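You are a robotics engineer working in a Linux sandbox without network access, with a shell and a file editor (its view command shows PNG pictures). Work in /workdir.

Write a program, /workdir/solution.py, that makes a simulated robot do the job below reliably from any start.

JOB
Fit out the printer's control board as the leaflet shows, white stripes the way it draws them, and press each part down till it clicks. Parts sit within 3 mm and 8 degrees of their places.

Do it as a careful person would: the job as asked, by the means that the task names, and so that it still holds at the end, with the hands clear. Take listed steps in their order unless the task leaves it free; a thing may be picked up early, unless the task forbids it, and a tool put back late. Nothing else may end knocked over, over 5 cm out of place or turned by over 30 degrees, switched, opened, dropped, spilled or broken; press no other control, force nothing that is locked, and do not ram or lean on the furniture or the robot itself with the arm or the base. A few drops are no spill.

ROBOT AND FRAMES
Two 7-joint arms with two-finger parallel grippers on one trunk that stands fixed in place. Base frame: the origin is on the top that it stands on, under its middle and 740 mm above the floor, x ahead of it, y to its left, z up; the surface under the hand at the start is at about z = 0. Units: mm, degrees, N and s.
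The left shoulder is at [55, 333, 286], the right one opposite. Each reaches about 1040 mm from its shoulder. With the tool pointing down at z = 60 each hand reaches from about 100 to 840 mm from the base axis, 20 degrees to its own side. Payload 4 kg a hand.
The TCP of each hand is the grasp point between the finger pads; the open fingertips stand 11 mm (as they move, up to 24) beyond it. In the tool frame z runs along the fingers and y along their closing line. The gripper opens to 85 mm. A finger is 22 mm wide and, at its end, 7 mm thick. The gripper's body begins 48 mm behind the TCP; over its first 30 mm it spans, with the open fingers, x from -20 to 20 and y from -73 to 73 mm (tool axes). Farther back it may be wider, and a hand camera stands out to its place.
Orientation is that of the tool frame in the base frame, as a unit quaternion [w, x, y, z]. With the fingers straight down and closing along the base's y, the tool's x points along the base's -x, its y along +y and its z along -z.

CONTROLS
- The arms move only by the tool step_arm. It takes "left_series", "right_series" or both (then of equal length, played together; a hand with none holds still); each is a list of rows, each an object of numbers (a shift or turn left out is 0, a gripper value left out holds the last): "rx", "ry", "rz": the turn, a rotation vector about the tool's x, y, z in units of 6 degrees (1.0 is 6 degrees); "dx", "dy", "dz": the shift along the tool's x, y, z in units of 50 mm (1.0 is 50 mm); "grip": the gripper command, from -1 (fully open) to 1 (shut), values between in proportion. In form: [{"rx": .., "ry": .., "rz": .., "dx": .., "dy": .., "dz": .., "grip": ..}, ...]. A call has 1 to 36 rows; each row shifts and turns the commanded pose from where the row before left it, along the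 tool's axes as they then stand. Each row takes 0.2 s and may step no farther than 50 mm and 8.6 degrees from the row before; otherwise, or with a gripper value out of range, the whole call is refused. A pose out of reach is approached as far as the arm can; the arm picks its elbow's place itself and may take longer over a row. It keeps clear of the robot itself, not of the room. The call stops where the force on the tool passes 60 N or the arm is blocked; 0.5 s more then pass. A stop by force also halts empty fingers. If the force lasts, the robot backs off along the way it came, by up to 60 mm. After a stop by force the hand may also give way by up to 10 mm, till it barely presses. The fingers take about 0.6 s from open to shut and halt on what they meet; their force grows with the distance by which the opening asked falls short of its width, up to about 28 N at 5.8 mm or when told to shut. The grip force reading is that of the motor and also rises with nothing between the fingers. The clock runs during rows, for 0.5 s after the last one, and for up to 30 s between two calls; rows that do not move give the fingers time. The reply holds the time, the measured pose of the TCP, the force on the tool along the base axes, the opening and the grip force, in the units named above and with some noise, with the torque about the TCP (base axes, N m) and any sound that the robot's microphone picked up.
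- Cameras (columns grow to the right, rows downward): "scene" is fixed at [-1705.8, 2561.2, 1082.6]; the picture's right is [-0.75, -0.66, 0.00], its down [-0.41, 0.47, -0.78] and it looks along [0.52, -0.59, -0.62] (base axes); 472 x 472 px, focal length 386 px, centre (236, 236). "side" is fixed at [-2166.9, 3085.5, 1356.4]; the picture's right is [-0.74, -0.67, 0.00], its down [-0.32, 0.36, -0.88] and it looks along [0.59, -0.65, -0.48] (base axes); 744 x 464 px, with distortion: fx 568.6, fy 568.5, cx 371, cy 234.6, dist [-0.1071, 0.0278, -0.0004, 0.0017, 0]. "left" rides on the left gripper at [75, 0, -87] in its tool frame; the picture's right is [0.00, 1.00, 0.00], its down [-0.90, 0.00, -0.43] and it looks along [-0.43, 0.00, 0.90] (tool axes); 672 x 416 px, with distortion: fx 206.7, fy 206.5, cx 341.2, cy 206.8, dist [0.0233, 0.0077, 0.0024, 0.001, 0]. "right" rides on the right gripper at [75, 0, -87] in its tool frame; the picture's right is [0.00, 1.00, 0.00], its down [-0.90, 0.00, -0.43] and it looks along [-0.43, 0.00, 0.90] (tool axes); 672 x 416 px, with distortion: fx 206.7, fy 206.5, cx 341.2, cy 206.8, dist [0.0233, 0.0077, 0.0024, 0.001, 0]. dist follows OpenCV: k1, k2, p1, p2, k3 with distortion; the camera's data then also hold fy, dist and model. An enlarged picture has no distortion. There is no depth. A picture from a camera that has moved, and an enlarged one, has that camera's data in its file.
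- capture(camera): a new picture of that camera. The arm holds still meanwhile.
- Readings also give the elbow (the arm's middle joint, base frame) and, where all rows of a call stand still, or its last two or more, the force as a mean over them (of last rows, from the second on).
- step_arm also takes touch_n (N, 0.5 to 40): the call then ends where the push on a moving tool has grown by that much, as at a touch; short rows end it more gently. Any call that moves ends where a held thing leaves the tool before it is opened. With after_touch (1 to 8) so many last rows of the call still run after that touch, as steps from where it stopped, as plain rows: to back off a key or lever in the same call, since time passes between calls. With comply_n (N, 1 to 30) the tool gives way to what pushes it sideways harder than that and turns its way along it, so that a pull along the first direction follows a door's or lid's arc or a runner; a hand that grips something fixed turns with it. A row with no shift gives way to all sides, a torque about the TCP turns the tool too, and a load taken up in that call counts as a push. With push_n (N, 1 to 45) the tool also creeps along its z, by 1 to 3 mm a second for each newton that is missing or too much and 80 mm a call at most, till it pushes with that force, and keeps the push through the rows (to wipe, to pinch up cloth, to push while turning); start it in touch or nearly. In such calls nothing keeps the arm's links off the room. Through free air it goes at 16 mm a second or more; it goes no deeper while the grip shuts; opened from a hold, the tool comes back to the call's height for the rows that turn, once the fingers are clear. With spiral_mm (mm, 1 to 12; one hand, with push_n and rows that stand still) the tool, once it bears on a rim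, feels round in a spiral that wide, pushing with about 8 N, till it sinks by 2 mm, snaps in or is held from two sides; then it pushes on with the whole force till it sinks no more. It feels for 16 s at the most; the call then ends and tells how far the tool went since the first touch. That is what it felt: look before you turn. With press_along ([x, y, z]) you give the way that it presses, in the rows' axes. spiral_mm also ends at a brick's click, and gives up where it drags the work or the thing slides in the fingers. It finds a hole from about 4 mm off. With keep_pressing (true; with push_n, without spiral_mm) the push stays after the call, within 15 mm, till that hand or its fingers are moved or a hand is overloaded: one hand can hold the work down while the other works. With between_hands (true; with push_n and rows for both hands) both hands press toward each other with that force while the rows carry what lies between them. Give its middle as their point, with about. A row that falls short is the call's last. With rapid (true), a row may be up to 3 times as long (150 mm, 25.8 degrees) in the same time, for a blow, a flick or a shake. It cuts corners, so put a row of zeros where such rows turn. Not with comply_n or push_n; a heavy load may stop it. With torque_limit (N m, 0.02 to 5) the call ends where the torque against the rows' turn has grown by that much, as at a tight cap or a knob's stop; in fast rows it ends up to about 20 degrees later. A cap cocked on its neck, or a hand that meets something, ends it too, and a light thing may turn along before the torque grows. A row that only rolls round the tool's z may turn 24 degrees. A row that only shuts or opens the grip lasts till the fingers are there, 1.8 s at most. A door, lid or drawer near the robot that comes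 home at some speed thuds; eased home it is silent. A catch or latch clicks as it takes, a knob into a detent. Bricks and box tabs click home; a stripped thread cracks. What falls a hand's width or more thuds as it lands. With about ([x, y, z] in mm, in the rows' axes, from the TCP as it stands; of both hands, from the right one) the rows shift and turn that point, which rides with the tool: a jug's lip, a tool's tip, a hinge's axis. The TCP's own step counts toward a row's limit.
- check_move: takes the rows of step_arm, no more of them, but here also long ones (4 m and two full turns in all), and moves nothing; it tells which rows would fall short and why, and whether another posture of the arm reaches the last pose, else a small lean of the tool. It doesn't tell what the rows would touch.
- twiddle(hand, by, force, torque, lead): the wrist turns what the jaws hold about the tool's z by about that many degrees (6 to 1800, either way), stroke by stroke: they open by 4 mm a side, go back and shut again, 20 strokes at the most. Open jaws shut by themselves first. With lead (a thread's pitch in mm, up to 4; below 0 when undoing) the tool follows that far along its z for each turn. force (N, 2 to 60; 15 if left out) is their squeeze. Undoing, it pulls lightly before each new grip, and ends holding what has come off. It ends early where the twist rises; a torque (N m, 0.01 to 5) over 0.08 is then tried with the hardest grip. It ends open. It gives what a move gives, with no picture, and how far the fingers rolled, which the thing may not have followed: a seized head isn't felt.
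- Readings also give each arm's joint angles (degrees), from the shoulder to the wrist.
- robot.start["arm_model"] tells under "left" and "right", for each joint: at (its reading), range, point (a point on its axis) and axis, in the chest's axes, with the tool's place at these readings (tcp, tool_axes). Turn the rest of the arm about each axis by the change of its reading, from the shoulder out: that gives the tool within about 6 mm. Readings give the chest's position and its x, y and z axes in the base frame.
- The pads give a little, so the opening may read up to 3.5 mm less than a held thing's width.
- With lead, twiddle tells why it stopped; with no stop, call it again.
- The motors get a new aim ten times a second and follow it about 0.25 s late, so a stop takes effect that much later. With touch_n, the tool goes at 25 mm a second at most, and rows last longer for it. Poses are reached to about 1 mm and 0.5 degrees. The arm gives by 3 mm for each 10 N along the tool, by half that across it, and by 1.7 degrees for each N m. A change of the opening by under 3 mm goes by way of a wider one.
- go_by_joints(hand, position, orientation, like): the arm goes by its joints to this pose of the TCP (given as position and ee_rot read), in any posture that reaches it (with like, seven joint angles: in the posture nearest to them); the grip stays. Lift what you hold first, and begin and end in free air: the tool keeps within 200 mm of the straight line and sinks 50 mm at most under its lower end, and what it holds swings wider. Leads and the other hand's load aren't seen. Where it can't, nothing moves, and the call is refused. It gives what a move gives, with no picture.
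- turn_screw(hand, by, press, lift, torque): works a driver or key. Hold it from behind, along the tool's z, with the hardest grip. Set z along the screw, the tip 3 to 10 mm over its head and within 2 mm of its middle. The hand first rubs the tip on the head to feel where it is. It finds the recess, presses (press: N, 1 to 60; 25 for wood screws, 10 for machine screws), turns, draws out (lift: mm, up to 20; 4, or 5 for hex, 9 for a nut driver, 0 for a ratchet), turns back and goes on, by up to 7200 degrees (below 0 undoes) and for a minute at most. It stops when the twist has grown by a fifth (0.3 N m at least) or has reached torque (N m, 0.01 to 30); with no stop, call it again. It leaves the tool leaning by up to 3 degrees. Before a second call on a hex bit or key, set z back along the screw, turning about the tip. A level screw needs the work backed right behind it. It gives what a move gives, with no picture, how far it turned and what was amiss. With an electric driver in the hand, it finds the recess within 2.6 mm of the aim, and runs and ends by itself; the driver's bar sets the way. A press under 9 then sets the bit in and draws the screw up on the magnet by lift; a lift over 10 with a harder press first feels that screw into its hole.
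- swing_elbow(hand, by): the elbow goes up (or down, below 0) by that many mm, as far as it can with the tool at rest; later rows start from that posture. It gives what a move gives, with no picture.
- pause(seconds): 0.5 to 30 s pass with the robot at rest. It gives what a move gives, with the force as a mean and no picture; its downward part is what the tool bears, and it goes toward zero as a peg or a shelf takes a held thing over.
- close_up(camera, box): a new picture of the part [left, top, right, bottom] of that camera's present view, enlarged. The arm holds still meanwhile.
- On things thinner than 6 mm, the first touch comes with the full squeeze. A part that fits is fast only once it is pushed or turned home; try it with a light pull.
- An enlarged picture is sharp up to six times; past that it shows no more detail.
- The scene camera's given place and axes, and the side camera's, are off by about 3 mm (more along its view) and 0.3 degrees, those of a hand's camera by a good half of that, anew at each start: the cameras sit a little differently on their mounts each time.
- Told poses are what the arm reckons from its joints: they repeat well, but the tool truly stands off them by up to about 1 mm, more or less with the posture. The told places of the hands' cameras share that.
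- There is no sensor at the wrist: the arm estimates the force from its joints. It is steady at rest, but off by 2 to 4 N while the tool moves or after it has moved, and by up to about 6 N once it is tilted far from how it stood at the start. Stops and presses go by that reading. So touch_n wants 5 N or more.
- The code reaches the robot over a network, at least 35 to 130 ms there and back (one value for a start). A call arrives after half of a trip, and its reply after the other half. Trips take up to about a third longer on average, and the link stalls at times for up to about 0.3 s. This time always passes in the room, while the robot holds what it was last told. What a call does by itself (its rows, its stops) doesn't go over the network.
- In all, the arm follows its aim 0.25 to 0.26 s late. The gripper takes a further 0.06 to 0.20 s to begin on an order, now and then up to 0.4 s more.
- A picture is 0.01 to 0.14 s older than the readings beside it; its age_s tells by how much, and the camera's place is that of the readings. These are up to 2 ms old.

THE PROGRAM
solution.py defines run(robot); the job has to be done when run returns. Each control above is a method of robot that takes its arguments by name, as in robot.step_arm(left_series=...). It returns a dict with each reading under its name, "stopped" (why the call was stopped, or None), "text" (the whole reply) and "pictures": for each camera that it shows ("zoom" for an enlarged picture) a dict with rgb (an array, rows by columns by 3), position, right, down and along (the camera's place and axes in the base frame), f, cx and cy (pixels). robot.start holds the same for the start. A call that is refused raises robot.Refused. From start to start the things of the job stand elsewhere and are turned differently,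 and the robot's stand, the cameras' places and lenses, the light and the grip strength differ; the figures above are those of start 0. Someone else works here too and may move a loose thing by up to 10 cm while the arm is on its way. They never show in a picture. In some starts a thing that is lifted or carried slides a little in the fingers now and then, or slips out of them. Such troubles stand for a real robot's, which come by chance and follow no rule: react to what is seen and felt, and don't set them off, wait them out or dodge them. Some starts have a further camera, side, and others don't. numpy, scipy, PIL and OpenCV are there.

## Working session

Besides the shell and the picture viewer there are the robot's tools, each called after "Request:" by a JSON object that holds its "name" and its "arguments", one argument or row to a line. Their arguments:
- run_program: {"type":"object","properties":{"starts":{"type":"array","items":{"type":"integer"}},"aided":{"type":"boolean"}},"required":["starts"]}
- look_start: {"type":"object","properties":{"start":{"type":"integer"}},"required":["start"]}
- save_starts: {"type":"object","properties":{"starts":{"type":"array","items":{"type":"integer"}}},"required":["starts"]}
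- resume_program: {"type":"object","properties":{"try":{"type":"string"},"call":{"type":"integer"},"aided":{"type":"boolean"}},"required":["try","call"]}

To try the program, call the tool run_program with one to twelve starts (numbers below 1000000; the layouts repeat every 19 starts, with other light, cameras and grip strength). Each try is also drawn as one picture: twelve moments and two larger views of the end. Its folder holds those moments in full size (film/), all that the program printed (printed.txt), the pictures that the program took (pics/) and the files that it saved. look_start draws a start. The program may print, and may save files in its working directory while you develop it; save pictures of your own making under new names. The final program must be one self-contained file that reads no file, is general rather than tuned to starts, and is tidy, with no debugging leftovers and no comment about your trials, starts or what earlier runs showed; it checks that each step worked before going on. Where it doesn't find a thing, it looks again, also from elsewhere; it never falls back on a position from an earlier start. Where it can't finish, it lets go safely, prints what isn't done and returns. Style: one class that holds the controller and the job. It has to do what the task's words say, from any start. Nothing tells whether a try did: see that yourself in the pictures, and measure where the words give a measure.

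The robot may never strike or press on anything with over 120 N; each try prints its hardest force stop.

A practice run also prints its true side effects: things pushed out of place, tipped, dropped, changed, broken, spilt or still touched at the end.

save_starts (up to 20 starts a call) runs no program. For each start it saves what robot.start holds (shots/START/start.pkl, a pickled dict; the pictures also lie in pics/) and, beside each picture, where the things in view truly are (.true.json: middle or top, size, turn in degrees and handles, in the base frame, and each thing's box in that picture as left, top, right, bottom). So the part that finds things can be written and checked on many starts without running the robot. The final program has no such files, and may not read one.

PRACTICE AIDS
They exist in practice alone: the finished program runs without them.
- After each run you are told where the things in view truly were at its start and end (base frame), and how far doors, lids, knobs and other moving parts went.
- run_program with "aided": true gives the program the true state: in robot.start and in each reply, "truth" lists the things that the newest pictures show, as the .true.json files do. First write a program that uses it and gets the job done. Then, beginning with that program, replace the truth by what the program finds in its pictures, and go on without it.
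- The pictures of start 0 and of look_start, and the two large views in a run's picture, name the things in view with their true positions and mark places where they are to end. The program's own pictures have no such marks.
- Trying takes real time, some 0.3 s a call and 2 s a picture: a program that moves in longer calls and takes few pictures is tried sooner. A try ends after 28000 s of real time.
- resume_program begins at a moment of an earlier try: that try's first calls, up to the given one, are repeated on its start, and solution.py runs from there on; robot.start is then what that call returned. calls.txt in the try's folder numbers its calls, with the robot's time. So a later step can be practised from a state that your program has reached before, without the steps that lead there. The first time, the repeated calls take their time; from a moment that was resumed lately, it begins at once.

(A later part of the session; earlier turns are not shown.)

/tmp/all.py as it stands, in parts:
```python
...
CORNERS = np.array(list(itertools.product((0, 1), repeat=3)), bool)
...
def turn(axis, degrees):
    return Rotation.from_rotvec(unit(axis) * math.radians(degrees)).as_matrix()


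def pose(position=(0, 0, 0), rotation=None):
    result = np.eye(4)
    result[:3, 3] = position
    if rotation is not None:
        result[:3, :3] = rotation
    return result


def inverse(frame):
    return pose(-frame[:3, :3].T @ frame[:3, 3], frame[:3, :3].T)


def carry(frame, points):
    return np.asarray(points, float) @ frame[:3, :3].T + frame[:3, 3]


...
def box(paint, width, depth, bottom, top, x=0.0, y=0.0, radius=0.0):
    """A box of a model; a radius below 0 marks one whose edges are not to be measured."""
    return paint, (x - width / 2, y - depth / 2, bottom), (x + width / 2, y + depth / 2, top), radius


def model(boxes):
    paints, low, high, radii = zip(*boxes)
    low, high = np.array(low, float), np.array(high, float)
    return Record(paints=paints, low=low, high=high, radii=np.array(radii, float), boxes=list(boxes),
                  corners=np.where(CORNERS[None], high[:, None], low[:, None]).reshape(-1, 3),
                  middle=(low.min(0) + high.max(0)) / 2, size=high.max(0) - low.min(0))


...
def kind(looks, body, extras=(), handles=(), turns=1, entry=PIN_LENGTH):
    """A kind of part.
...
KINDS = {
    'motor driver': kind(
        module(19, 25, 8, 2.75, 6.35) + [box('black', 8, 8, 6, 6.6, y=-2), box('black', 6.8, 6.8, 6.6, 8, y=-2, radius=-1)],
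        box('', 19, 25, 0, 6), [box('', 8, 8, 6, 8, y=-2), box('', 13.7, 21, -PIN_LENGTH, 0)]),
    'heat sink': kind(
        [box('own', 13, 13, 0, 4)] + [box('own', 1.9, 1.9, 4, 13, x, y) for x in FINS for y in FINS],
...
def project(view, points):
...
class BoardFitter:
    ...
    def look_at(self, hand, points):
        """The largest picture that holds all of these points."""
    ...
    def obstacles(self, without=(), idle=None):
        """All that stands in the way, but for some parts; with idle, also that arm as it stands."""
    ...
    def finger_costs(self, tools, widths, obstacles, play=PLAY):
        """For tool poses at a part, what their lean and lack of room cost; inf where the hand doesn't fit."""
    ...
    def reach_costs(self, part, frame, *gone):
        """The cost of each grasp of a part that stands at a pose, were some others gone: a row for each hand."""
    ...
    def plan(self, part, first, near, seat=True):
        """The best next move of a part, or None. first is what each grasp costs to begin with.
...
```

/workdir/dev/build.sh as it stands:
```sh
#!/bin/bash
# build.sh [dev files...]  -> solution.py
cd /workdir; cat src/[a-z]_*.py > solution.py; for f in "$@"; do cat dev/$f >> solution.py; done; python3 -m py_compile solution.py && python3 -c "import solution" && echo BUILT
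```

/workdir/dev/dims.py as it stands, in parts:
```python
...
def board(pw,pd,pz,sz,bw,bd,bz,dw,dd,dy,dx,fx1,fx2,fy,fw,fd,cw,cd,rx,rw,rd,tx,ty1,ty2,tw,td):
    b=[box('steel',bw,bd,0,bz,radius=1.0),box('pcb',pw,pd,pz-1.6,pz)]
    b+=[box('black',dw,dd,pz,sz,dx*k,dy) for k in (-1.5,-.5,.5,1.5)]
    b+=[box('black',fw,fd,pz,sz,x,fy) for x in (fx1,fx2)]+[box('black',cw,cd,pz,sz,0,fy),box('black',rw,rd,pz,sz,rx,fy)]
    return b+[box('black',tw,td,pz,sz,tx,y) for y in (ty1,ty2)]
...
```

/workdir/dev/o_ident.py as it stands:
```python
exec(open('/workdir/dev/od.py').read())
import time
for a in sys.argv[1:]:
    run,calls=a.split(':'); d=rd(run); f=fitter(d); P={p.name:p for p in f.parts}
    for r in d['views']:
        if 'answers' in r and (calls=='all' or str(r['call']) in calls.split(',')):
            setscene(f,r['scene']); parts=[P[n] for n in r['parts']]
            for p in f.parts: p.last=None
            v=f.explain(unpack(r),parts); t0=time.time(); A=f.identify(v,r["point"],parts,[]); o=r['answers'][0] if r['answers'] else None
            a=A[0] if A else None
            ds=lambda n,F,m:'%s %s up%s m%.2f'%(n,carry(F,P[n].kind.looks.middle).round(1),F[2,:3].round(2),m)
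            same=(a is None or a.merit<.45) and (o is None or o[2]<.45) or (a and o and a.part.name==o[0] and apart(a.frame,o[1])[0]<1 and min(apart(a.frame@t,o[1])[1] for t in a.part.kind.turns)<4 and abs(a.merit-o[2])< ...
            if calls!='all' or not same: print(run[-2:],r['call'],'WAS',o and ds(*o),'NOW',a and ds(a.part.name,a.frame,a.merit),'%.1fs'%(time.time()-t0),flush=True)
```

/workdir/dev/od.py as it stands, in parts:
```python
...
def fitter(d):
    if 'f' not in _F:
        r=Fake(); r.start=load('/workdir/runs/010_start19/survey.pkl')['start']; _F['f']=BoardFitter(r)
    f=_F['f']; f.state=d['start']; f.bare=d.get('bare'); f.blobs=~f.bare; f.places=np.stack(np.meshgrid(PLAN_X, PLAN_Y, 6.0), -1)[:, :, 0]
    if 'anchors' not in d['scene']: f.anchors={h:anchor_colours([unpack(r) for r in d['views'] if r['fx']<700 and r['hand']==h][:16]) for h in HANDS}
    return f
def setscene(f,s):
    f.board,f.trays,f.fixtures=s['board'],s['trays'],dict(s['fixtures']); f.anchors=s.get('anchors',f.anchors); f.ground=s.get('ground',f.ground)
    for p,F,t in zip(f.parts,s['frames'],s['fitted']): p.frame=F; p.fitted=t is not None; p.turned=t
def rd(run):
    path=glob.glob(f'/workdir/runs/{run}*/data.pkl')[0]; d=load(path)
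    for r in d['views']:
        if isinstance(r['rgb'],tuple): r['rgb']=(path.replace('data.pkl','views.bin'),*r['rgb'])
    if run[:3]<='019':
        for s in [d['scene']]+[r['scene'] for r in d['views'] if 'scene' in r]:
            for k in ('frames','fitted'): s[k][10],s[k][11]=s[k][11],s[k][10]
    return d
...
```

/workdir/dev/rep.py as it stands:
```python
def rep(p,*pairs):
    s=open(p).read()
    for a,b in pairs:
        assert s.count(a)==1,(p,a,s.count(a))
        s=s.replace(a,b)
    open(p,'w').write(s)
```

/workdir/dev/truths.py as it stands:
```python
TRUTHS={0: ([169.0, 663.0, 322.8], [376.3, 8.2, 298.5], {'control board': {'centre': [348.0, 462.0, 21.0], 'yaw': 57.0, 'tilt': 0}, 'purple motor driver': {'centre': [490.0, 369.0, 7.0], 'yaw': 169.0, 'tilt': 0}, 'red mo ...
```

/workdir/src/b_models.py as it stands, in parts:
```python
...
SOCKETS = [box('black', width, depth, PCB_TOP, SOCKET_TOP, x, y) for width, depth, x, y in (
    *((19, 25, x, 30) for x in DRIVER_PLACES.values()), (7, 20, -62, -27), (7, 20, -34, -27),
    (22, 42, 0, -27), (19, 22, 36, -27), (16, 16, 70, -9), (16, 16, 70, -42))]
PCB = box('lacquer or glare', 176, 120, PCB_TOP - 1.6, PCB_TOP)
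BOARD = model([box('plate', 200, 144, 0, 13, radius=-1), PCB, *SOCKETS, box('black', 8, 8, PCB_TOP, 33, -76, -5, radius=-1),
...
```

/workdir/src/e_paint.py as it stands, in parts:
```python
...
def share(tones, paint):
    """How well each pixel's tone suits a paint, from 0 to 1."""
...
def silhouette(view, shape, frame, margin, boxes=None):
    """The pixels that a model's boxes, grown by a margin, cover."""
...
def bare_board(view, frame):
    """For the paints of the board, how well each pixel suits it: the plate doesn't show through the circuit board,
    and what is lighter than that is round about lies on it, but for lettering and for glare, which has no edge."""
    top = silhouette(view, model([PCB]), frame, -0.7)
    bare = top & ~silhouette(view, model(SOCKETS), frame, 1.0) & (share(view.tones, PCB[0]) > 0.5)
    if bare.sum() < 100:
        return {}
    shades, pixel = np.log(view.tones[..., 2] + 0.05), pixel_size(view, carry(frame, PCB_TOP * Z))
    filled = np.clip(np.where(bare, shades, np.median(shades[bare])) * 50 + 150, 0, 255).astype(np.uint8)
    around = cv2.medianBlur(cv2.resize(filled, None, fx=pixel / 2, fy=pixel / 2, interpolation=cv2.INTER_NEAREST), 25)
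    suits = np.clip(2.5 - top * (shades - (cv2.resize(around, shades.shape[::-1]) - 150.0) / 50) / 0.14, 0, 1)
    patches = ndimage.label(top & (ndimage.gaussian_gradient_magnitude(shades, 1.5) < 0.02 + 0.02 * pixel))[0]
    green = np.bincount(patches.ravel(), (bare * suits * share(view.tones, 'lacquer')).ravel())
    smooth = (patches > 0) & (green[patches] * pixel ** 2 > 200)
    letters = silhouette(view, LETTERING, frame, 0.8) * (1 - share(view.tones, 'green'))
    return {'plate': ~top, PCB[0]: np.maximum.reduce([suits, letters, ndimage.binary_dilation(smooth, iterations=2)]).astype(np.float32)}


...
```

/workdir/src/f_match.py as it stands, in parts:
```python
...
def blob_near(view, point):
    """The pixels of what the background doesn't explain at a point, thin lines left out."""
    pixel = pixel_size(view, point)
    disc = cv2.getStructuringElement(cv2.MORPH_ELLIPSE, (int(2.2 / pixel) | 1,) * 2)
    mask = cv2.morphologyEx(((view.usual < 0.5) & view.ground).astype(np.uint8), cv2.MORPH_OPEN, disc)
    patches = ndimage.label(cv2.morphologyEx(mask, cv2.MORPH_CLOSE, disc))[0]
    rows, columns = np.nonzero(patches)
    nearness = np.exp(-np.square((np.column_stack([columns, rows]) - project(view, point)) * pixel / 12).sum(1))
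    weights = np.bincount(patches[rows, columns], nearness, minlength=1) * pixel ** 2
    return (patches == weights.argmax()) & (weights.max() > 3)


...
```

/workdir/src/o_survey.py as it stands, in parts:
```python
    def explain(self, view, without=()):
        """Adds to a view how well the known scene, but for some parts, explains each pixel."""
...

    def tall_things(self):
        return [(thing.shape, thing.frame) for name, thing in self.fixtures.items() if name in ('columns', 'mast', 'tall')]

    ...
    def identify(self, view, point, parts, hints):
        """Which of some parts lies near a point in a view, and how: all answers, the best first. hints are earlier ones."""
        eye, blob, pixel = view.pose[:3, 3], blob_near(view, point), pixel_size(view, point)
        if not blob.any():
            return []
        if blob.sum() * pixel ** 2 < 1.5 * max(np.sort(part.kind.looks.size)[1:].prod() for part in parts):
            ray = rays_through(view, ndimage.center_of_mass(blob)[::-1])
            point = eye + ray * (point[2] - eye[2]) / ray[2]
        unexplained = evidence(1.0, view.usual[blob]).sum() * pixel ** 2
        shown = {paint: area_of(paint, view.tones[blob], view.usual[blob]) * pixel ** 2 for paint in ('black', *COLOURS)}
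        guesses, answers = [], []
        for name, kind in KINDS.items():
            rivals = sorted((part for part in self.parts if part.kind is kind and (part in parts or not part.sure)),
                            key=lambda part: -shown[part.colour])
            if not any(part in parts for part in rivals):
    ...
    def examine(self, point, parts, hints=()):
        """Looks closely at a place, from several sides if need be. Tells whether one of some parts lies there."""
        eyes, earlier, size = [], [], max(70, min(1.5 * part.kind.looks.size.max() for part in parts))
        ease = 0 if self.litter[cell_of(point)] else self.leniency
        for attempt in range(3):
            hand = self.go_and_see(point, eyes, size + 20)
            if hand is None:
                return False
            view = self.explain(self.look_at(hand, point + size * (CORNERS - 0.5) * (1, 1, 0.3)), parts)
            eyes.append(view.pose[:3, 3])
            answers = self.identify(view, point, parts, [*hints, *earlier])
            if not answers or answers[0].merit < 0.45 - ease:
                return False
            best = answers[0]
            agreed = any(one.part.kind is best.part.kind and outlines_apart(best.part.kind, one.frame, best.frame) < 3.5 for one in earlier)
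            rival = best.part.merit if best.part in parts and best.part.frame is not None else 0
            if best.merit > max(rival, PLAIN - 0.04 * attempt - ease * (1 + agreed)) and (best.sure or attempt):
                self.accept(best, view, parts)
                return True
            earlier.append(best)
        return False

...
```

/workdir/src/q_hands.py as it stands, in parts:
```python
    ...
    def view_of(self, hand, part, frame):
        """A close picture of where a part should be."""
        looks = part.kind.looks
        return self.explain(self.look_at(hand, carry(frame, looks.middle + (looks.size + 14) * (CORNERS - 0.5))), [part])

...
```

View /workdir/pics/m.png

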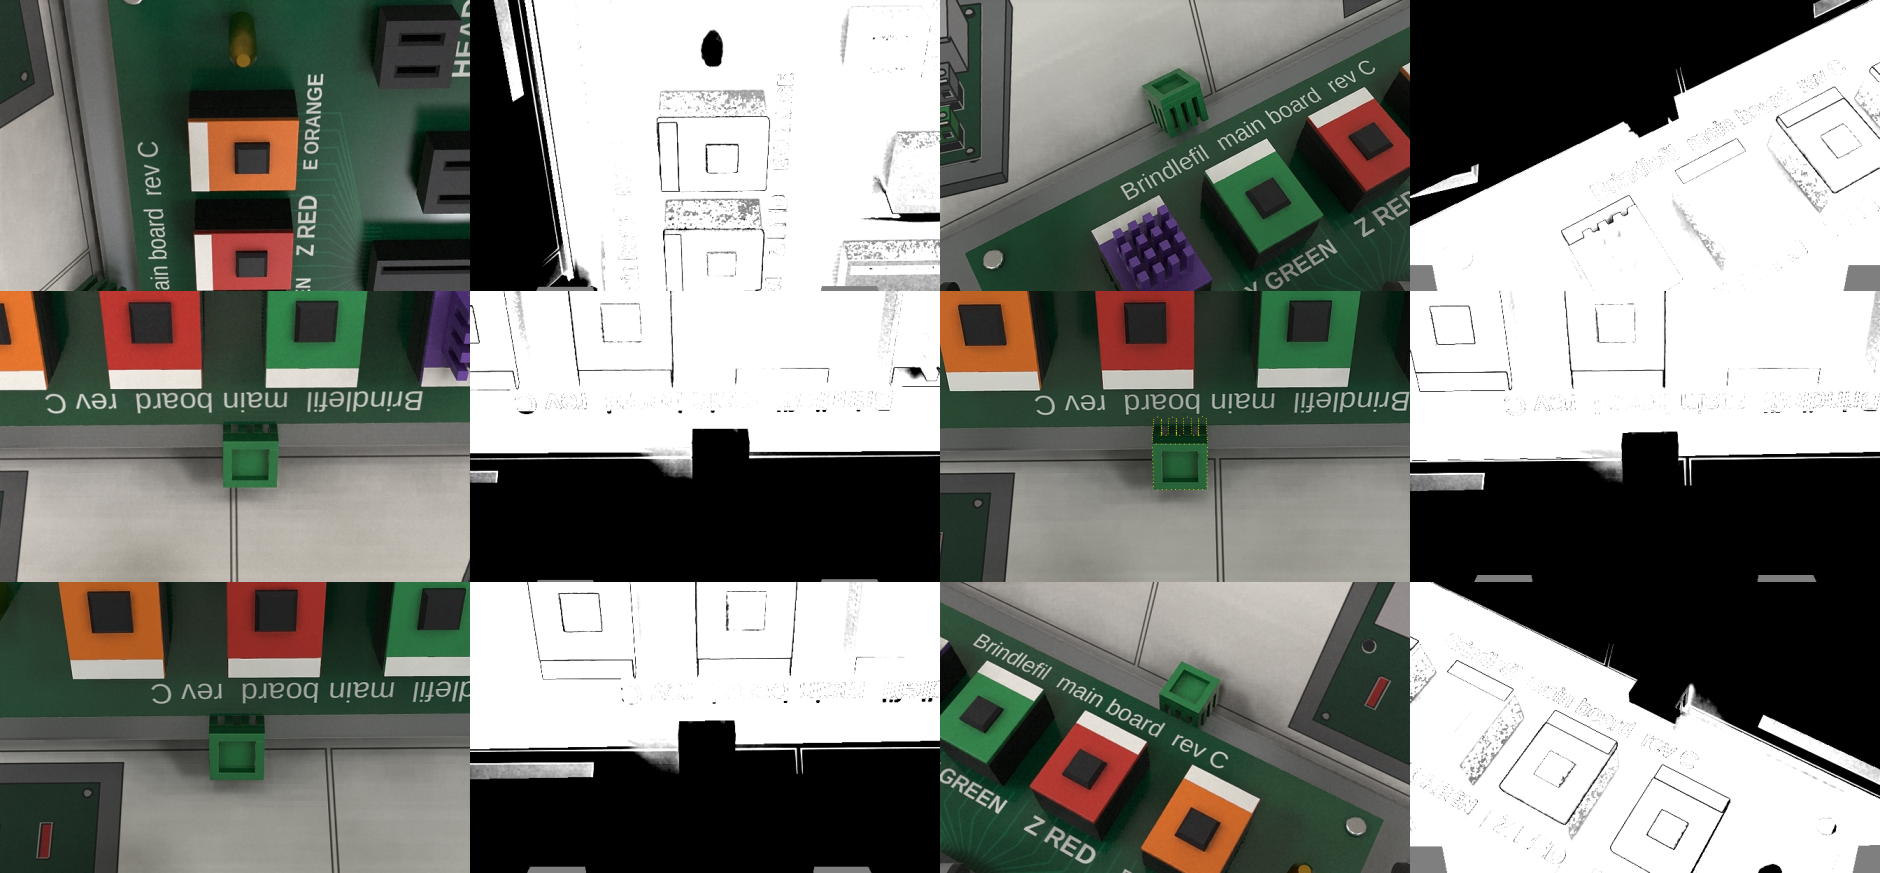

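```bash
cd /workdir && sed -n 75,204p src/d_arm.py; cat dev/o_plan.py
```

```text
            frames[4][:, :3] @ np.append(arm.points[5], 1))


def postures(arm, tools):
    """Elbow-up joint angles that reach each tool pose, and how awkward each is (inf: out of reach)."""
    tools = np.reshape(tools, (-1, 4, 4))
    wrist = tools[:, :3] @ np.append(carry(inverse(arm.tool), arm.points[5]), 1) - arm.shoulder
    reach = np.linalg.norm(wrist, axis=1)
    results = []
    for swivel, spans in arm.spans.items():
        lengths = np.linalg.norm(spans, axis=1)
        x, y, z = (np.interp(reach, lengths, column) for column in spans.T)
        raised = np.arccos(np.clip(wrist[:, 2] / np.hypot(x, z), -1, 1))
        heading = np.arctan2(wrist[:, 1], wrist[:, 0]) - np.arctan2(y, np.hypot(x, z) * np.sin(raised))
        angles = np.zeros((len(tools), 7))
        angles[:, :2] = np.degrees([heading, raised - np.arctan2(x, z)]).T * arm.senses[:2]
        angles[:, 2], angles[:, 3] = swivel, np.interp(reach, lengths, arm.bends)
        forearm = joint_frames(arm.points, arm.axes, angles[:, :4])[3][:, :3, :3]
        rest = forearm.transpose(0, 2, 1) @ tools[:, :3, :3] @ arm.tool[:3, :3].T
        for sign in (1, -1):
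            angles[:, 4:] = arm.senses[4:] * np.degrees([
                np.arctan2(sign * rest[:, 1, 2], sign * rest[:, 0, 2]), sign * np.arccos(np.clip(rest[:, 2, 2], -1, 1)),
                np.arctan2(sign * rest[:, 2, 1], -sign * rest[:, 2, 0])]).T
            results.append(angles.copy())
    angles = np.stack(results, 1)
    spare = np.minimum(angles - arm.limits[:, 0], arm.limits[:, 1] - angles)
    awkward = (np.square(np.maximum(0, 1 - spare / (25, 25, 25, 14, 30, 20, 30))).sum(2) * 4
               + abs(angles[..., 2]) / 60 + np.square(angles[..., 4] / 130) + (angles[..., 5] < 0) * 0.5
               + 4 * np.square(np.maximum(0, 1 - abs(angles[..., 5]) / 30))
               + 4 * np.square(np.maximum(0, 1 - angles[..., 3] / 40)))
    awkward[(spare < 4).any(2) | (angles[..., 3] < 14)] = np.inf
    return angles, awkward


def solids(shape, frames, margins):
    """A model's boxes at each of some poses, as oriented boxes that want a margin round them."""
    frames = np.reshape(frames, (-1, 1, 4, 4))
    middles = np.column_stack([(shape.low + shape.high) / 2, np.ones(len(shape.low))])
    centres = (frames[..., :3, :] @ middles[..., None])[..., 0]
    count = centres.shape[:2]
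    return (centres, np.broadcast_to(frames[..., :3, :3], (*count, 3, 3)),
            np.broadcast_to((shape.high - shape.low) / 2, (*count, 3)), np.broadcast_to(margins, count))


def rods(starts, ends, radius, margin):
    """Oriented boxes round the links from starts to ends."""
    along = unit(ends - starts)
    side = unit(np.cross(along, (0.01, 0.02, 1.0)))
    halves = np.column_stack([np.full((len(along), 2), radius), np.linalg.norm(ends - starts, axis=1) / 2 + radius])
    return (((starts + ends) / 2)[:, None], np.stack([side, np.cross(along, side), along], -1)[:, None],
            halves[:, None], np.full((len(along), 1), margin))


def together(groups):
    return tuple(np.concatenate(arrays, 1) for arrays in zip(*groups))


def clearance(bodies, obstacles, enough=8.0):
    """For each set of bodies, the least room (up to enough) beyond the margins to the obstacles."""
    centres, axes, halves, margins = bodies
    if len(centres) > 256:
        return np.concatenate([clearance([array[first:first + 256] for array in bodies], obstacles, enough)
                               for first in range(0, len(centres), 256)])
    extent = (abs(axes) @ halves[..., None])[..., 0] + margins[..., None] + enough
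    far_centres, far_axes, far_halves, far_margins = (array[0] for array in obstacles)
    far_extent = (abs(far_axes) @ far_halves[..., None])[..., 0] + far_margins[:, None]
    about = np.flatnonzero(((far_centres + far_extent > (centres - extent).min((0, 1), initial=np.inf))
                            & (far_centres - far_extent < (centres + extent).max((0, 1), initial=-np.inf))).all(1))
    near = np.ones((*margins.shape, len(about)), bool)
    for k in range(3):
        near &= abs(centres[..., k, None] - far_centres[about, k]) < extent[..., k, None] + far_extent[about, k]
    row, body, other = np.nonzero(near)
    other, own = about[other], axes[row, body].transpose(0, 2, 1)
    turned, offset = own @ far_axes[other], own @ (far_centres[other] - centres[row, body])[..., None]
    spare, theirs = margins[row, body] + far_margins[other], turned.transpose(0, 2, 1)

    def gaps_along(lines, some):
        lengths = np.linalg.norm(lines, axis=2)
        gaps = (abs(lines @ offset[some]) - abs(lines) @ halves[row[some], body[some], :, None]
                - abs(lines @ turned[some]) @ far_halves[other[some], :, None])[..., 0]
        return np.where(lengths > 1e-3, gaps / np.maximum(lengths, 1e-3), -np.inf).max(1, initial=-np.inf) - spare[some]

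    gaps = gaps_along(np.concatenate([np.broadcast_to(np.eye(3), theirs.shape), theirs], 1), slice(None))
    close = gaps < enough
    gaps[close] = np.maximum(gaps[close], gaps_along(np.concatenate([np.cross(axis, theirs[close]) for axis in np.eye(3)], 1), close))
    result = np.full(len(centres), enough)
    np.minimum.at(result, row, gaps)
    return result


def pinches(body, axis):
    """The ways to pinch a box along one of its axes: a tool pose in its frame, and a cost for a poor hold."""
    order = [axis, *np.delete(range(3), axis)]
    (width, length, height), (across, lengthwise, upright) = body.size[order], np.eye(3)[order]
    along, up = (line.ravel() for line in np.meshgrid(*(np.arange(0.25, size, 0.5) - size / 2 for size in (length, height))))
    for sign, lean in itertools.product((1, -1), range(-180, 180, 15)):
        axes = np.column_stack([np.cross(sign * across, -upright), sign * across, -upright]) @ turn(Y, lean)
        face = (np.outer(along, lengthwise) + np.outer(up, upright)) @ axes
        for side, depth in itertools.product(np.arange(-9, 9.1, 0.75 if axis == 1 and length < 6 else 3),
                                             np.arange(-6, min(12, face[:, 2].max() + 2), 0.7)):
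            pinched = (abs(face[:, 0] - side) < PAD_WIDTH / 2) & (face[:, 2] < depth)
            area = pinched.sum() / 4
            if area > 14 and depth - face[pinched, 2].min() > 2.6:
                yield (pose(body.middle + axes @ (side, 0, depth - fingertip(width)), axes),
                       150 / area + abs(along[pinched].mean()) / 3 + abs(side) / 30 + 0.3 * axis)


def grasps(kind):
    """The ways to hold a part: tool poses in its frame, widths, costs, and whether it can be fitted in that hold."""
    places = [(kind.body, axis) for axis in np.flatnonzero(kind.body.size[:2] < 60)]
    places += [(model([handle]), axis) for handle, axis in kind.handles]
    found = []
    for body, axis in places:
        ways, width = list(pinches(body, axis)), body.size[axis]
        room = clearance(solids(hand_model(width, PLAY), [tool for tool, _ in ways], 0.0), solids(kind.solid, pose(), 0.0), 1.0)
        found += [(tool, width, cost + 5 * (body is not kind.body), body is kind.body)
                  for (tool, cost), free in zip(ways, room) if free > -0.1]
    return Record(**{name: np.array(column) for name, column in zip(('tools', 'widths', 'costs', 'fitting'), zip(*found))})


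def rests(solid):
    """The poses at which a part can be left to stand or lie on the bench, each with a cost for how easily it topples."""
    found = []
    for rotation in [np.eye(3)] + [turn(axis, 90) for axis in (X, -X, Y, -Y)]:
        corners = (solid.corners - solid.middle) @ rotation.T
        feet = corners[corners[:, 2] < corners[:, 2].min() + 0.03 * solid.size.max()]
        slimness = np.ptp(corners[:, 2]) / np.ptp(feet[:, :2], axis=0).min()
        if slimness < 5:
            found.append((pose(-rotation @ solid.middle - feet[:, 2].min() * Z, rotation), slimness ** 2 / 12 + (np.ptp(corners[:, 2]) / 48) ** 2))
    return found
exec(open('/workdir/dev/od.py').read())
run,call,name=sys.argv[1:4]; d=rd(run); f=fitter(d); P={p.name:p for p in f.parts}
r=[r for r in d['views'] if r['call']<=int(call) and 'scene' in r][-1]; setscene(f,r['scene']); p=P[name]; f.working='left'
for q in f.parts:
    if q.turned is None: q.turned=pose()
    if q.step<p.step: q.fitted=True
t0=time.time(); c=f.reach_costs(p,p.frame); print(p.frame.round(2),np.isfinite(c).sum(1),len(c[0]))
m=f.plan(p,c,p.frame[:3,3]); g=p.kind.grasps
print(m and (m.hand,m.cost,g.widths[m.grasp],g.tools[m.grasp][:3].round(2),m.stage is not None and m.stage[:3].round(1)),time.time()-t0)
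if len(sys.argv)>4:
    T=f.backed_off(p.frame@g.tools[m.grasp],HOVER); o,a=postures(f.arms[m.hand],T); print(o[0].round(),a.round(1))
    print('room',clearance(f.arm_bodies(m.hand,o[0],30),f.obstacles()))
    for q in (o[0][np.isfinite(a[0])]): print([ (n,clearance(f.arm_bodies(m.hand,q,30),solids(t.shape,t.frame,t.margin),60.0).round()[0]) for n,t in f.fixtures.items()])
if len(sys.argv)>4:
    place=f.arms['right'].shoulder*(1,1,0)+(0,-290,330); oo,aa=postures(f.arms['right'],[pose(place,turn(Z,y)@DOWN) for y in (0,90,180,270)])
    f.state=dict(f.state); f.state['left_joint angles']=[46,44,-2,81,12,66,36]; f.state['left_finger_gap']=30; f.state['right_finger_gap']=85
    for k in range(4):
        f.state['right_joint angles']=oo[k,aa[k].argmin()]; ob=f.obstacles(idle='right')
        print(f.joints('right').round(),clearance(f.arm_bodies('left',o[0],30),ob).round(),[f.find_route('left',o[0,j]) is not None for j in (2,6)])
```

```bash
cd /workdir && sed -n 1,45p src/d_arm.py; cat > /tmp/q.py <<'E'
exec(open('/workdir/dev/od.py').read())
d=rd('026_start121'); f=fitter(d); P={p.name:p for p in f.parts}
r=[r for r in d['views'] if r['call']==650][-1]; setscene(f,r['scene']); p=P['green heat sink']; p.frame=r['answers'][0][1]; f.working='left'
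for q in f.parts:
    if q.turned is None: q.turned=pose()
print(carry(inverse(f.board),carry(p.frame,p.kind.looks.middle)), f.board[:3])
g=p.kind.grasps; tools=p.frame@g.tools
print('all',np.isfinite(f.finger_costs(tools,g.widths,f.obstacles(without=[p]))).sum())
t=f.fixtures.pop('tall'); c=f.finger_costs(tools,g.widths,f.obstacles(without=[p])); print('no tall',np.isfinite(c).sum())
for k in np.argsort(c+g.costs)[:6]: print(c[k],g.costs[k],g.fitting[k],(inverse(f.board)@tools[k])[:3].round(2).tolist())
y=carry(p.frame,p.kind.looks.middle)[1]
for b in t.shape.boxes:
    if b[1][1]<y<b[2][1] and b[1][0]>480: print(np.round(b[1]),np.round(b[2]))
print([ (k,v.get('position') or v) for k,v in TRUTHS[121%19][2].items() if 'leaf' in k])
E
python3 /tmp/q.py
```

```text
# ------------------------------------------------------------------ arms and collisions

DOWN = np.diag([-1.0, 1.0, -1.0])
SWIVELS = (0, -25, 25, -50, 50)
PAD_WIDTH, PAD_LENGTH = 22.0, 37.5
PLAY = 4.5


def fingertip(gap):
    """How far the fingertips stand beyond the TCP at an opening."""
    return 24.3 - 57.15 + math.sqrt(57.15 ** 2 - (gap / 2 - 5.5) ** 2)


def fingertip_corners(gap):
    return np.array([(x * PAD_WIDTH / 2, y * (gap / 2 + 7), fingertip(gap)) for x in (-1, 1) for y in (-1, 1)])


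def hand_model(gap, play=0.0):
    """The gripper with its camera and wrist, in the tool frame, as it opens from gap by play."""
    tip, half, more = fingertip(gap), gap / 2 + play / 4, play / 2
    boxes = [box('palm', 40, 88, -100, -48), box('hand', 76, 76, -150, -100), box('hand', 26, 32, -122, -84, x=-44),
             box('hand', 36, 28, -118, -83, x=80), box('hand', 30, 90, -165, -130, x=53), box('hand', 92, 92, -355, -150)]
    for side in (-1, 1):
        boxes += [box('pad', PAD_WIDTH, 7 + more, tip - PAD_LENGTH, tip, y=side * (half + 3.5)),
                  box('pad', 16, 6.5 + more, tip - PAD_LENGTH, tip - 6, y=side * (half + 10.25)),
                  box('finger', 30, 32 + more, tip - 56, tip - PAD_LENGTH, y=side * (half + 16)),
                  box('finger', 40, 56, tip - 102, tip - 56, y=side * (41 + gap / 12))]
    return model(boxes)


def finger_model(gap):
    """What the hand's own camera sees of it."""
    return model([one for one in hand_model(gap).boxes if one[0] != 'hand'])


def joint_frames(points, axes, angles):
    """For rows of joint angles, the motion of each link from where it is with all joints at zero."""
    angles = np.atleast_2d(angles)
    frames, frame = [], np.eye(4)
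    for point, axis, column in zip(points, axes, angles.T):
        step = np.tile(np.eye(4), (len(angles), 1, 1))
        step[:, :3, :3] = Rotation.from_rotvec(np.outer(column, axis), degrees=True).as_matrix()
        step[:, :3, 3] = point - step[:, :3, :3] @ point
        frame = frame @ step
[11.72 69.29 19.74] [[  0.02   1.    -0.   452.92]
 [ -1.     0.02   0.   -62.62]
 [  0.     0.     1.     0.46]]
all 27
no tall 350
0.3463452903988475 1.198901098901099 True [[-0.02, -1.0, -0.0, 11.78], [-1.0, 0.02, 0.0, 72.29], [-0.0, 0.0, -1.0, 40.24]]
0.3463452904076534 1.198901098901099 True [[0.02, 1.0, -0.0, 11.78], [1.0, -0.02, 0.0, 72.29], [0.0, -0.0, -1.0, 40.24]]
0.459514299470659 1.148951048951049 True [[-0.02, -1.0, -0.0, 11.78], [-1.0, 0.02, 0.0, 72.29], [-0.0, 0.0, -1.0, 39.54]]
0.45951429948652445 1.148951048951049 True [[0.02, 1.0, -0.0, 11.78], [1.0, -0.02, 0.0, 72.29], [0.0, -0.0, -1.0, 39.54]]
0.3253368104204369 1.314574898785425 True [[-0.02, -1.0, -0.0, 11.78], [-1.0, 0.02, 0.0, 72.29], [-0.0, 0.0, -1.0, 40.94]]
0.32533681042468604 1.314574898785425 True [[0.02, 1.0, -0.0, 11.78], [1.0, -0.02, 0.0, 72.29], [0.0, -0.0, -1.0, 40.94]]
[ 719. -241.    0.] [731.  77.  14.]
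[ 731. -235.    0.] [743.  77.  14.]
[ 539. -163.    0.] [743.  77.  14.]
[ 533. -127.    0.] [743.  77.  14.]
[ 719. -241.    0.] [731.  77.  24.]
[ 731. -235.    0.] [743.  77.  24.]
[ 545. -163.    0.] [743.  77.  24.]
[ 539. -133.    0.] [743.  77.  24.]
[ 533. -121.    0.] [743.  77.  24.]
[ 719. -241.    0.] [731.  77.  40.]
[ 731. -235.    0.] [743.  77.  40.]
[ 545. -169.    0.] [743.  77.  40.]
[ 539. -121.    0.] [743.  77.  40.]
[ 719. -241.    0.] [731.  77.  60.]
[ 731. -235.    0.] [743.  77.  60.]
[ 557. -163.    0.] [743.  77.  60.]
[ 551. -133.    0.] [743.  77.  60.]
[ 545. -121.    0.] [743.  77.  60.]
[ 719. -241.    0.] [731.  77.  85.]
[ 731. -235.    0.] [743.  77.  85.]
[ 563. -169.    0.] [743.  77.  85.]
[ 557. -121.    0.] [743.  77.  85.]
[ 719. -241.    0.] [731.  77. 110.]
[ 731. -235.    0.] [743.  77. 110.]
[ 575. -169.    0.] [743.  77. 110.]
[ 569. -121.    0.] [743.  77. 110.]
[ 719. -241.    0.] [731.  77. 140.]
[ 731. -235.    0.] [743.  77. 140.]
[ 587. -169.    0.] [743.  77. 140.]
[ 581. -121.    0.] [743.  77. 140.]
[ 719. -241.    0.] [731.  77. 170.]
[ 731. -235.    0.] [743.  77. 170.]
[ 605. -163.    0.] [743.  77. 170.]
[ 599. -133.    0.] [743.  77. 170.]
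[ 593. -121.    0.] [743.  77. 170.]
[ 719. -241.    0.] [731.  77. 200.]
[ 731. -235.    0.] [743.  77. 200.]
[ 617. -169.    0.] [743.  77. 200.]
[ 611. -121.    0.] [743.  77. 200.]
[ 719. -241.    0.] [731.  77. 235.]
[ 731. -235.    0.] [743.  77. 235.]
[ 635. -163.    0.] [743.  77. 235.]
[ 629. -133.    0.] [743.  77. 235.]
[ 623. -121.    0.] [743.  77. 235.]
[ 719. -241.    0.] [731.  77. 275.]
[ 731. -235.    0.] [743.  77. 275.]
[ 653. -163.    0.] [743.  77. 275.]
[ 647. -133.    0.] [743.  77. 275.]
[ 641. -121.    0.] [743.  77. 275.]
[('board leaflet', {'centre': [622.0, -62.0, 133.0], 'yaw': -90.0, 'tilt': 0})]
```

```bash
cd /workdir && cat > /tmp/e.py <<'E'
exec(open('/workdir/dev/rep.py').read())
rep('src/d_arm.py',("for rotation in [np.eye(3)] + [turn(axis, 90) for axis in (X, -X, Y, -Y)]:","for rotation in [np.eye(3), turn(X, 180)] + [turn(axis, 90) for axis in (X, -X, Y, -Y)]:"))
rep('src/e_paint.py',("""    return {'plate': ~top, PCB[0]: np.maximum.reduce([suits, letters, ndimage.binary_dilation(smooth, iterations=2)]).astype(np.float32)}
""","""    suits = np.maximum.reduce([suits, letters, ndimage.binary_dilation(smooth, iterations=2)])
    on_sockets = silhouette(view, SOCKET_TOPS, frame, -0.5) * share(view.tones, 'green')
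    return {'plate': ~top, PCB[0]: (suits * (1 - on_sockets)).astype(np.float32)}
"""))
rep('src/b_models.py',("PCB = box('lacquer","SOCKET_TOPS = model([(paint, (*low[:2], high[2]), high, radius) for paint, low, high, radius in SOCKETS])\nPCB = box('lacquer"))
rep('src/f_match.py',("""    mask = cv2.morphologyEx(((view.usual < 0.5) & view.ground).astype(np.uint8), cv2.MORPH_OPEN, disc)
    patches = ndimage.label(cv2.morphologyEx(mask, cv2.MORPH_CLOSE, disc))[0]
    rows, columns = np.nonzero(patches)
    nearness = np.exp(-np.square((np.column_stack([columns, rows]) - project(view, point)) * pixel / 12).sum(1))
    weights = np.bincount(patches[rows, columns], nearness, minlength=1) * pixel ** 2
    return (patches == weights.argmax()) & (weights.max() > 3)
""","""    distance = np.linalg.norm(np.indices(view.usual.shape)[::-1].T - project(view, point), axis=2).T * pixel
    strange = ((view.usual < 0.5) & (view.ground | (distance < 16))).astype(np.uint8)
    for first, second in ((cv2.MORPH_OPEN, cv2.MORPH_CLOSE), (cv2.MORPH_CLOSE, cv2.MORPH_OPEN)):
        patches = ndimage.label(cv2.morphologyEx(cv2.morphologyEx(strange, first, disc), second, disc))[0]
        weights = np.bincount(patches.ravel(), (np.exp(-np.square(distance / 12)) * (patches > 0)).ravel()) * pixel ** 2
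        if weights.max() > 3:
            return patches == weights.argmax()
    return np.zeros(strange.shape, bool)
"""))
rep('src/o_survey.py',("""    def tall_things(self):""","""    def close_view(self, hand, points, without):
        \"\"\"A picture of some points, explained; colourless things off the bare bench, such as the leaflet, count as known.\"\"\"
        view = self.explain(self.look_at(hand, points), without)
        view.usual = np.maximum(view.usual, ~view.ground * share(view.tones, 'steel or black'))
        return view

    def tall_things(self):"""),
("view = self.explain(self.look_at(hand, point + size * (CORNERS - 0.5) * (1, 1, 0.3)), parts)","view = self.close_view(hand, point + size * (CORNERS - 0.5) * (1, 1, 0.3), parts)"))
rep('src/q_hands.py',("return self.explain(self.look_at(hand, carry(frame, looks.middle + (looks.size + 14) * (CORNERS - 0.5))), [part])","return self.close_view(hand, carry(frame, looks.middle + (looks.size + 14) * (CORNERS - 0.5)), [part])"))
E
python3 /tmp/e.py; grep -n "ground" src/*.py | cut -c1-170
```

```text
src/f_match.py:25:    """How much more each pixel speaks for a paint than for the background, from -1 to 1.
src/f_match.py:27:    usual is how well the background explains each pixel, and NaN where nothing can be told.
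src/f_match.py:106:    """The pixels of what the background doesn't explain at a point, thin lines left out."""
src/f_match.py:110:    strange = ((view.usual < 0.5) & (view.ground | (distance < 16))).astype(np.uint8)
src/m_motion.py:44:        self.ground = np.ones((len(PLAN_Y), len(PLAN_X)), bool)
src/m_motion.py:45:        self.litter = ~self.ground
src/o_survey.py:22:        view.ground = cv2.warpPerspective(self.ground.astype(np.uint8), plan_to_picture(view, 0), view.usual.shape[::-1]) > 0
src/o_survey.py:28:        view.usual = np.maximum(view.usual, ~view.ground * share(view.tones, 'steel or black'))
src/o_survey.py:114:        self.ground = top & ~ndimage.binary_dilation(heights > 0)
src/o_survey.py:115:        self.blobs = unknown & self.ground
src/o_survey.py:116:        self.bare = self.ground & np.isfinite(strange)
src/p_plan.py:58:                          ndimage.distance_transform_edt(self.ground) * CELL - radius - 30)
```

```bash
cd /workdir && cat > /tmp/e.py <<'E'
exec(open('/workdir/dev/rep.py').read())
rep('src/o_survey.py',("""    def close_view(self, hand, points, without):
        \"\"\"A picture of some points, explained; colourless things off the bare bench, such as the leaflet, count as known.\"\"\"
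        view = self.explain(self.look_at(hand, points), without)
        view.usual = np.maximum(view.usual, ~view.ground * share(view.tones, 'steel or black'))
        return view

""",""),
("view = self.close_view(hand, point + size * (CORNERS - 0.5) * (1, 1, 0.3), parts)","view = self.explain(self.look_at(hand, point + size * (CORNERS - 0.5) * (1, 1, 0.3)), parts)"),
("""hints are earlier ones.\"\"\"
        eye, blob""","""hints are earlier ones.

        What has no colour and lies beyond the bare bench, like the leaflet's paper, counts as background.
        \"\"\"
        view.usual = np.maximum(view.usual, ~view.ground * share(view.tones, 'steel or black'))
        eye, blob"""))
rep('src/q_hands.py',("return self.close_view(hand, carry(frame, looks.middle + (looks.size + 14) * (CORNERS - 0.5)), [part])","return self.explain(self.look_at(hand, carry(frame, looks.middle + (looks.size + 14) * (CORNERS - 0.5))), [part])"))
E
python3 /tmp/e.py; (python3 dev/o_ident.py 026_start121:all > /tmp/i1.txt 2>&1 &); python3 dev/o_ident.py 026_start124:all | cut -c1-200; sleep 20; cut -c1-200 /tmp/i1.txt
```

```text
24 471 WAS None NOW green heat sink [324.3 201.7  37.8] up[-0.   -0.01  1.  ] m0.87 1.6s
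21 470 WAS None NOW green heat sink [527.2 -47.3  20.4] up[ 0.49 -0.   -0.87] m0.91 3.2s
21 547 WAS green heat sink [527.4 -47.   19.7] up[-0.49 -0.06 -0.87] m0.79 NOW green heat sink [526.9 -47.5  20.1] up[-0.03  0.33 -0.94] m0.82 1.9s
21 568 WAS green heat sink [526.4 -33.3  21.4] up[-0.42  0.09 -0.9 ] m0.92 NOW green heat sink [526.9 -33.1  20.6] up[-0.11 -0.44 -0.89] m0.89 2.0s
21 593 WAS None NOW green heat sink [522.7 -59.4  21. ] up[ 0.   -0.01 -1.  ] m0.93 1.8s
21 650 WAS green heat sink [522.4 -73.1  20.2] up[-0.  0. -1.] m0.98 NOW green heat sink [521.9 -73.1  21.1] up[-0.02 -0.01 -1.  ] m0.96 1.4s
21 661 WAS None NOW green heat sink [523.  -87.2  20.3] up[ 0. -0. -1.] m0.90 1.3s
21 707 WAS None NOW green heat sink [522.6 -86.8  20.1] up[ 0.  0. -1.] m0.85 1.2s
21 1113 WAS pale fan bridge [530.1 -61.   19.1] up[-0. -0.  1.] m0.47 NOW pale fan bridge [483.1 -51.4  55.6] up[0.12 0.06 0.99] m0.95 1.2s
21 1115 WAS pale fan bridge [ 530.5 -103.6   27.6] up[-0.08 -0.86  0.51] m0.44 NOW pale fan bridge [482.7 -48.5  54.6] up[-0.09  0.01  1.  ] m0.91 1.8s
21 1121 WAS pale fan bridge [463.6 -43.   29.2] up[-0.05 -0.45  0.89] m0.68 NOW pale fan bridge [481.1 -49.5  54.6] up[-0.09 -0.03  1.  ] m0.81 2.3s
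```

```bash
cd /workdir && cat > /tmp/q.py <<'E'
exec(open('/workdir/dev/od.py').read())
d=rd('026_start121'); f=fitter(d); P={p.name:p for p in f.parts}
for call in (549,562,582,650):
    r=[r for r in d['views'] if r['call']==call][-1]; setscene(f,r['scene']); p=P['green heat sink']; p.frame=r['answers'][0][1]; f.working='left'
    for q in f.parts:
        if q.turned is None: q.turned=pose()
    t0=time.time(); c=f.reach_costs(p,p.frame); m=f.plan(p,c,p.frame[:3,3]); g=p.kind.grasps
    print(call,np.isfinite(c).sum(1),m and (m.hand,round(m.cost,1),m.stage is not None and m.stage[:3].round(1).tolist()),time.time()-t0)
for n,k in KINDS.items(): print(n,[(r[2,:3].round().tolist(),round(c,1)) for r,c in k.rests])
E
python3 /tmp/q.py
```

```text
549 [0 0] None 4.903858661651611
562 [0 0] None 4.633322715759277
582 [0 0] None 3.8453681468963623
650 [27 27] ('left', np.float64(26.9), [[-0.5, 0.9, 0.0, 464.0], [0.9, 0.5, 0.0, -204.0], [0.0, 0.0, -1.0, 13.0]]) 3.731276750564575
motor driver [([0.0, 0.0, 1.0], np.float64(0.2)), ([0.0, 0.0, -1.0], np.float64(0.3)), ([0.0, 1.0, 0.0], np.float64(1.7)), ([0.0, -1.0, 0.0], np.float64(1.7)), ([-1.0, 0.0, 0.0], np.float64(1.0)), ([1.0, 0.0, 0.0], np.float64(1.0))]
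heat sink [([0.0, 0.0, 1.0], np.float64(0.2)), ([0.0, 0.0, -1.0], np.float64(0.2)), ([0.0, 1.0, 0.0], np.float64(0.2)), ([0.0, -1.0, 0.0], np.float64(0.2)), ([-1.0, 0.0, 0.0], np.float64(0.2)), ([1.0, 0.0, 0.0], np.float64(0.2))]
processor module [([0.0, 0.0, 1.0], np.float64(0.2)), ([0.0, 0.0, -1.0], np.float64(0.2)), ([-1.0, 0.0, 0.0], np.float64(1.3)), ([1.0, 0.0, 0.0], np.float64(1.3))]
relay [([0.0, 0.0, 1.0], np.float64(0.6)), ([0.0, 0.0, -1.0], np.float64(0.4)), ([0.0, 1.0, 0.0], np.float64(0.3)), ([0.0, -1.0, 0.0], np.float64(0.3)), ([-1.0, 0.0, 0.0], np.float64(0.2)), ([1.0, 0.0, 0.0], np.float64(0.2))]
fuse [([0.0, 0.0, -1.0], np.float64(1.2)), ([0.0, 1.0, 0.0], np.float64(1.2)), ([0.0, -1.0, 0.0], np.float64(1.2)), ([-1.0, 0.0, 0.0], np.float64(0.0)), ([1.0, 0.0, 0.0], np.float64(0.0))]
terminal plug [([0.0, 0.0, 1.0], np.float64(1.5)), ([0.0, 0.0, -1.0], np.float64(0.4)), ([0.0, 1.0, 0.0], np.float64(0.2)), ([0.0, -1.0, 0.0], np.float64(0.2)), ([-1.0, 0.0, 0.0], np.float64(0.2)), ([1.0, 0.0, 0.0], np.float64(0.2))]
fan bridge [([0.0, 0.0, 1.0], np.float64(1.1)), ([0.0, 0.0, -1.0], np.float64(1.1)), ([0.0, 1.0, 0.0], np.float64(0.9)), ([0.0, -1.0, 0.0], np.float64(0.9)), ([-1.0, 0.0, 0.0], np.float64(13.0)), ([1.0, 0.0, 0.0], np.float64(13.0))]
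```

```bash
cd /workdir
dev/build.sh t_lib.py t4.py
```

```text
BUILT
```

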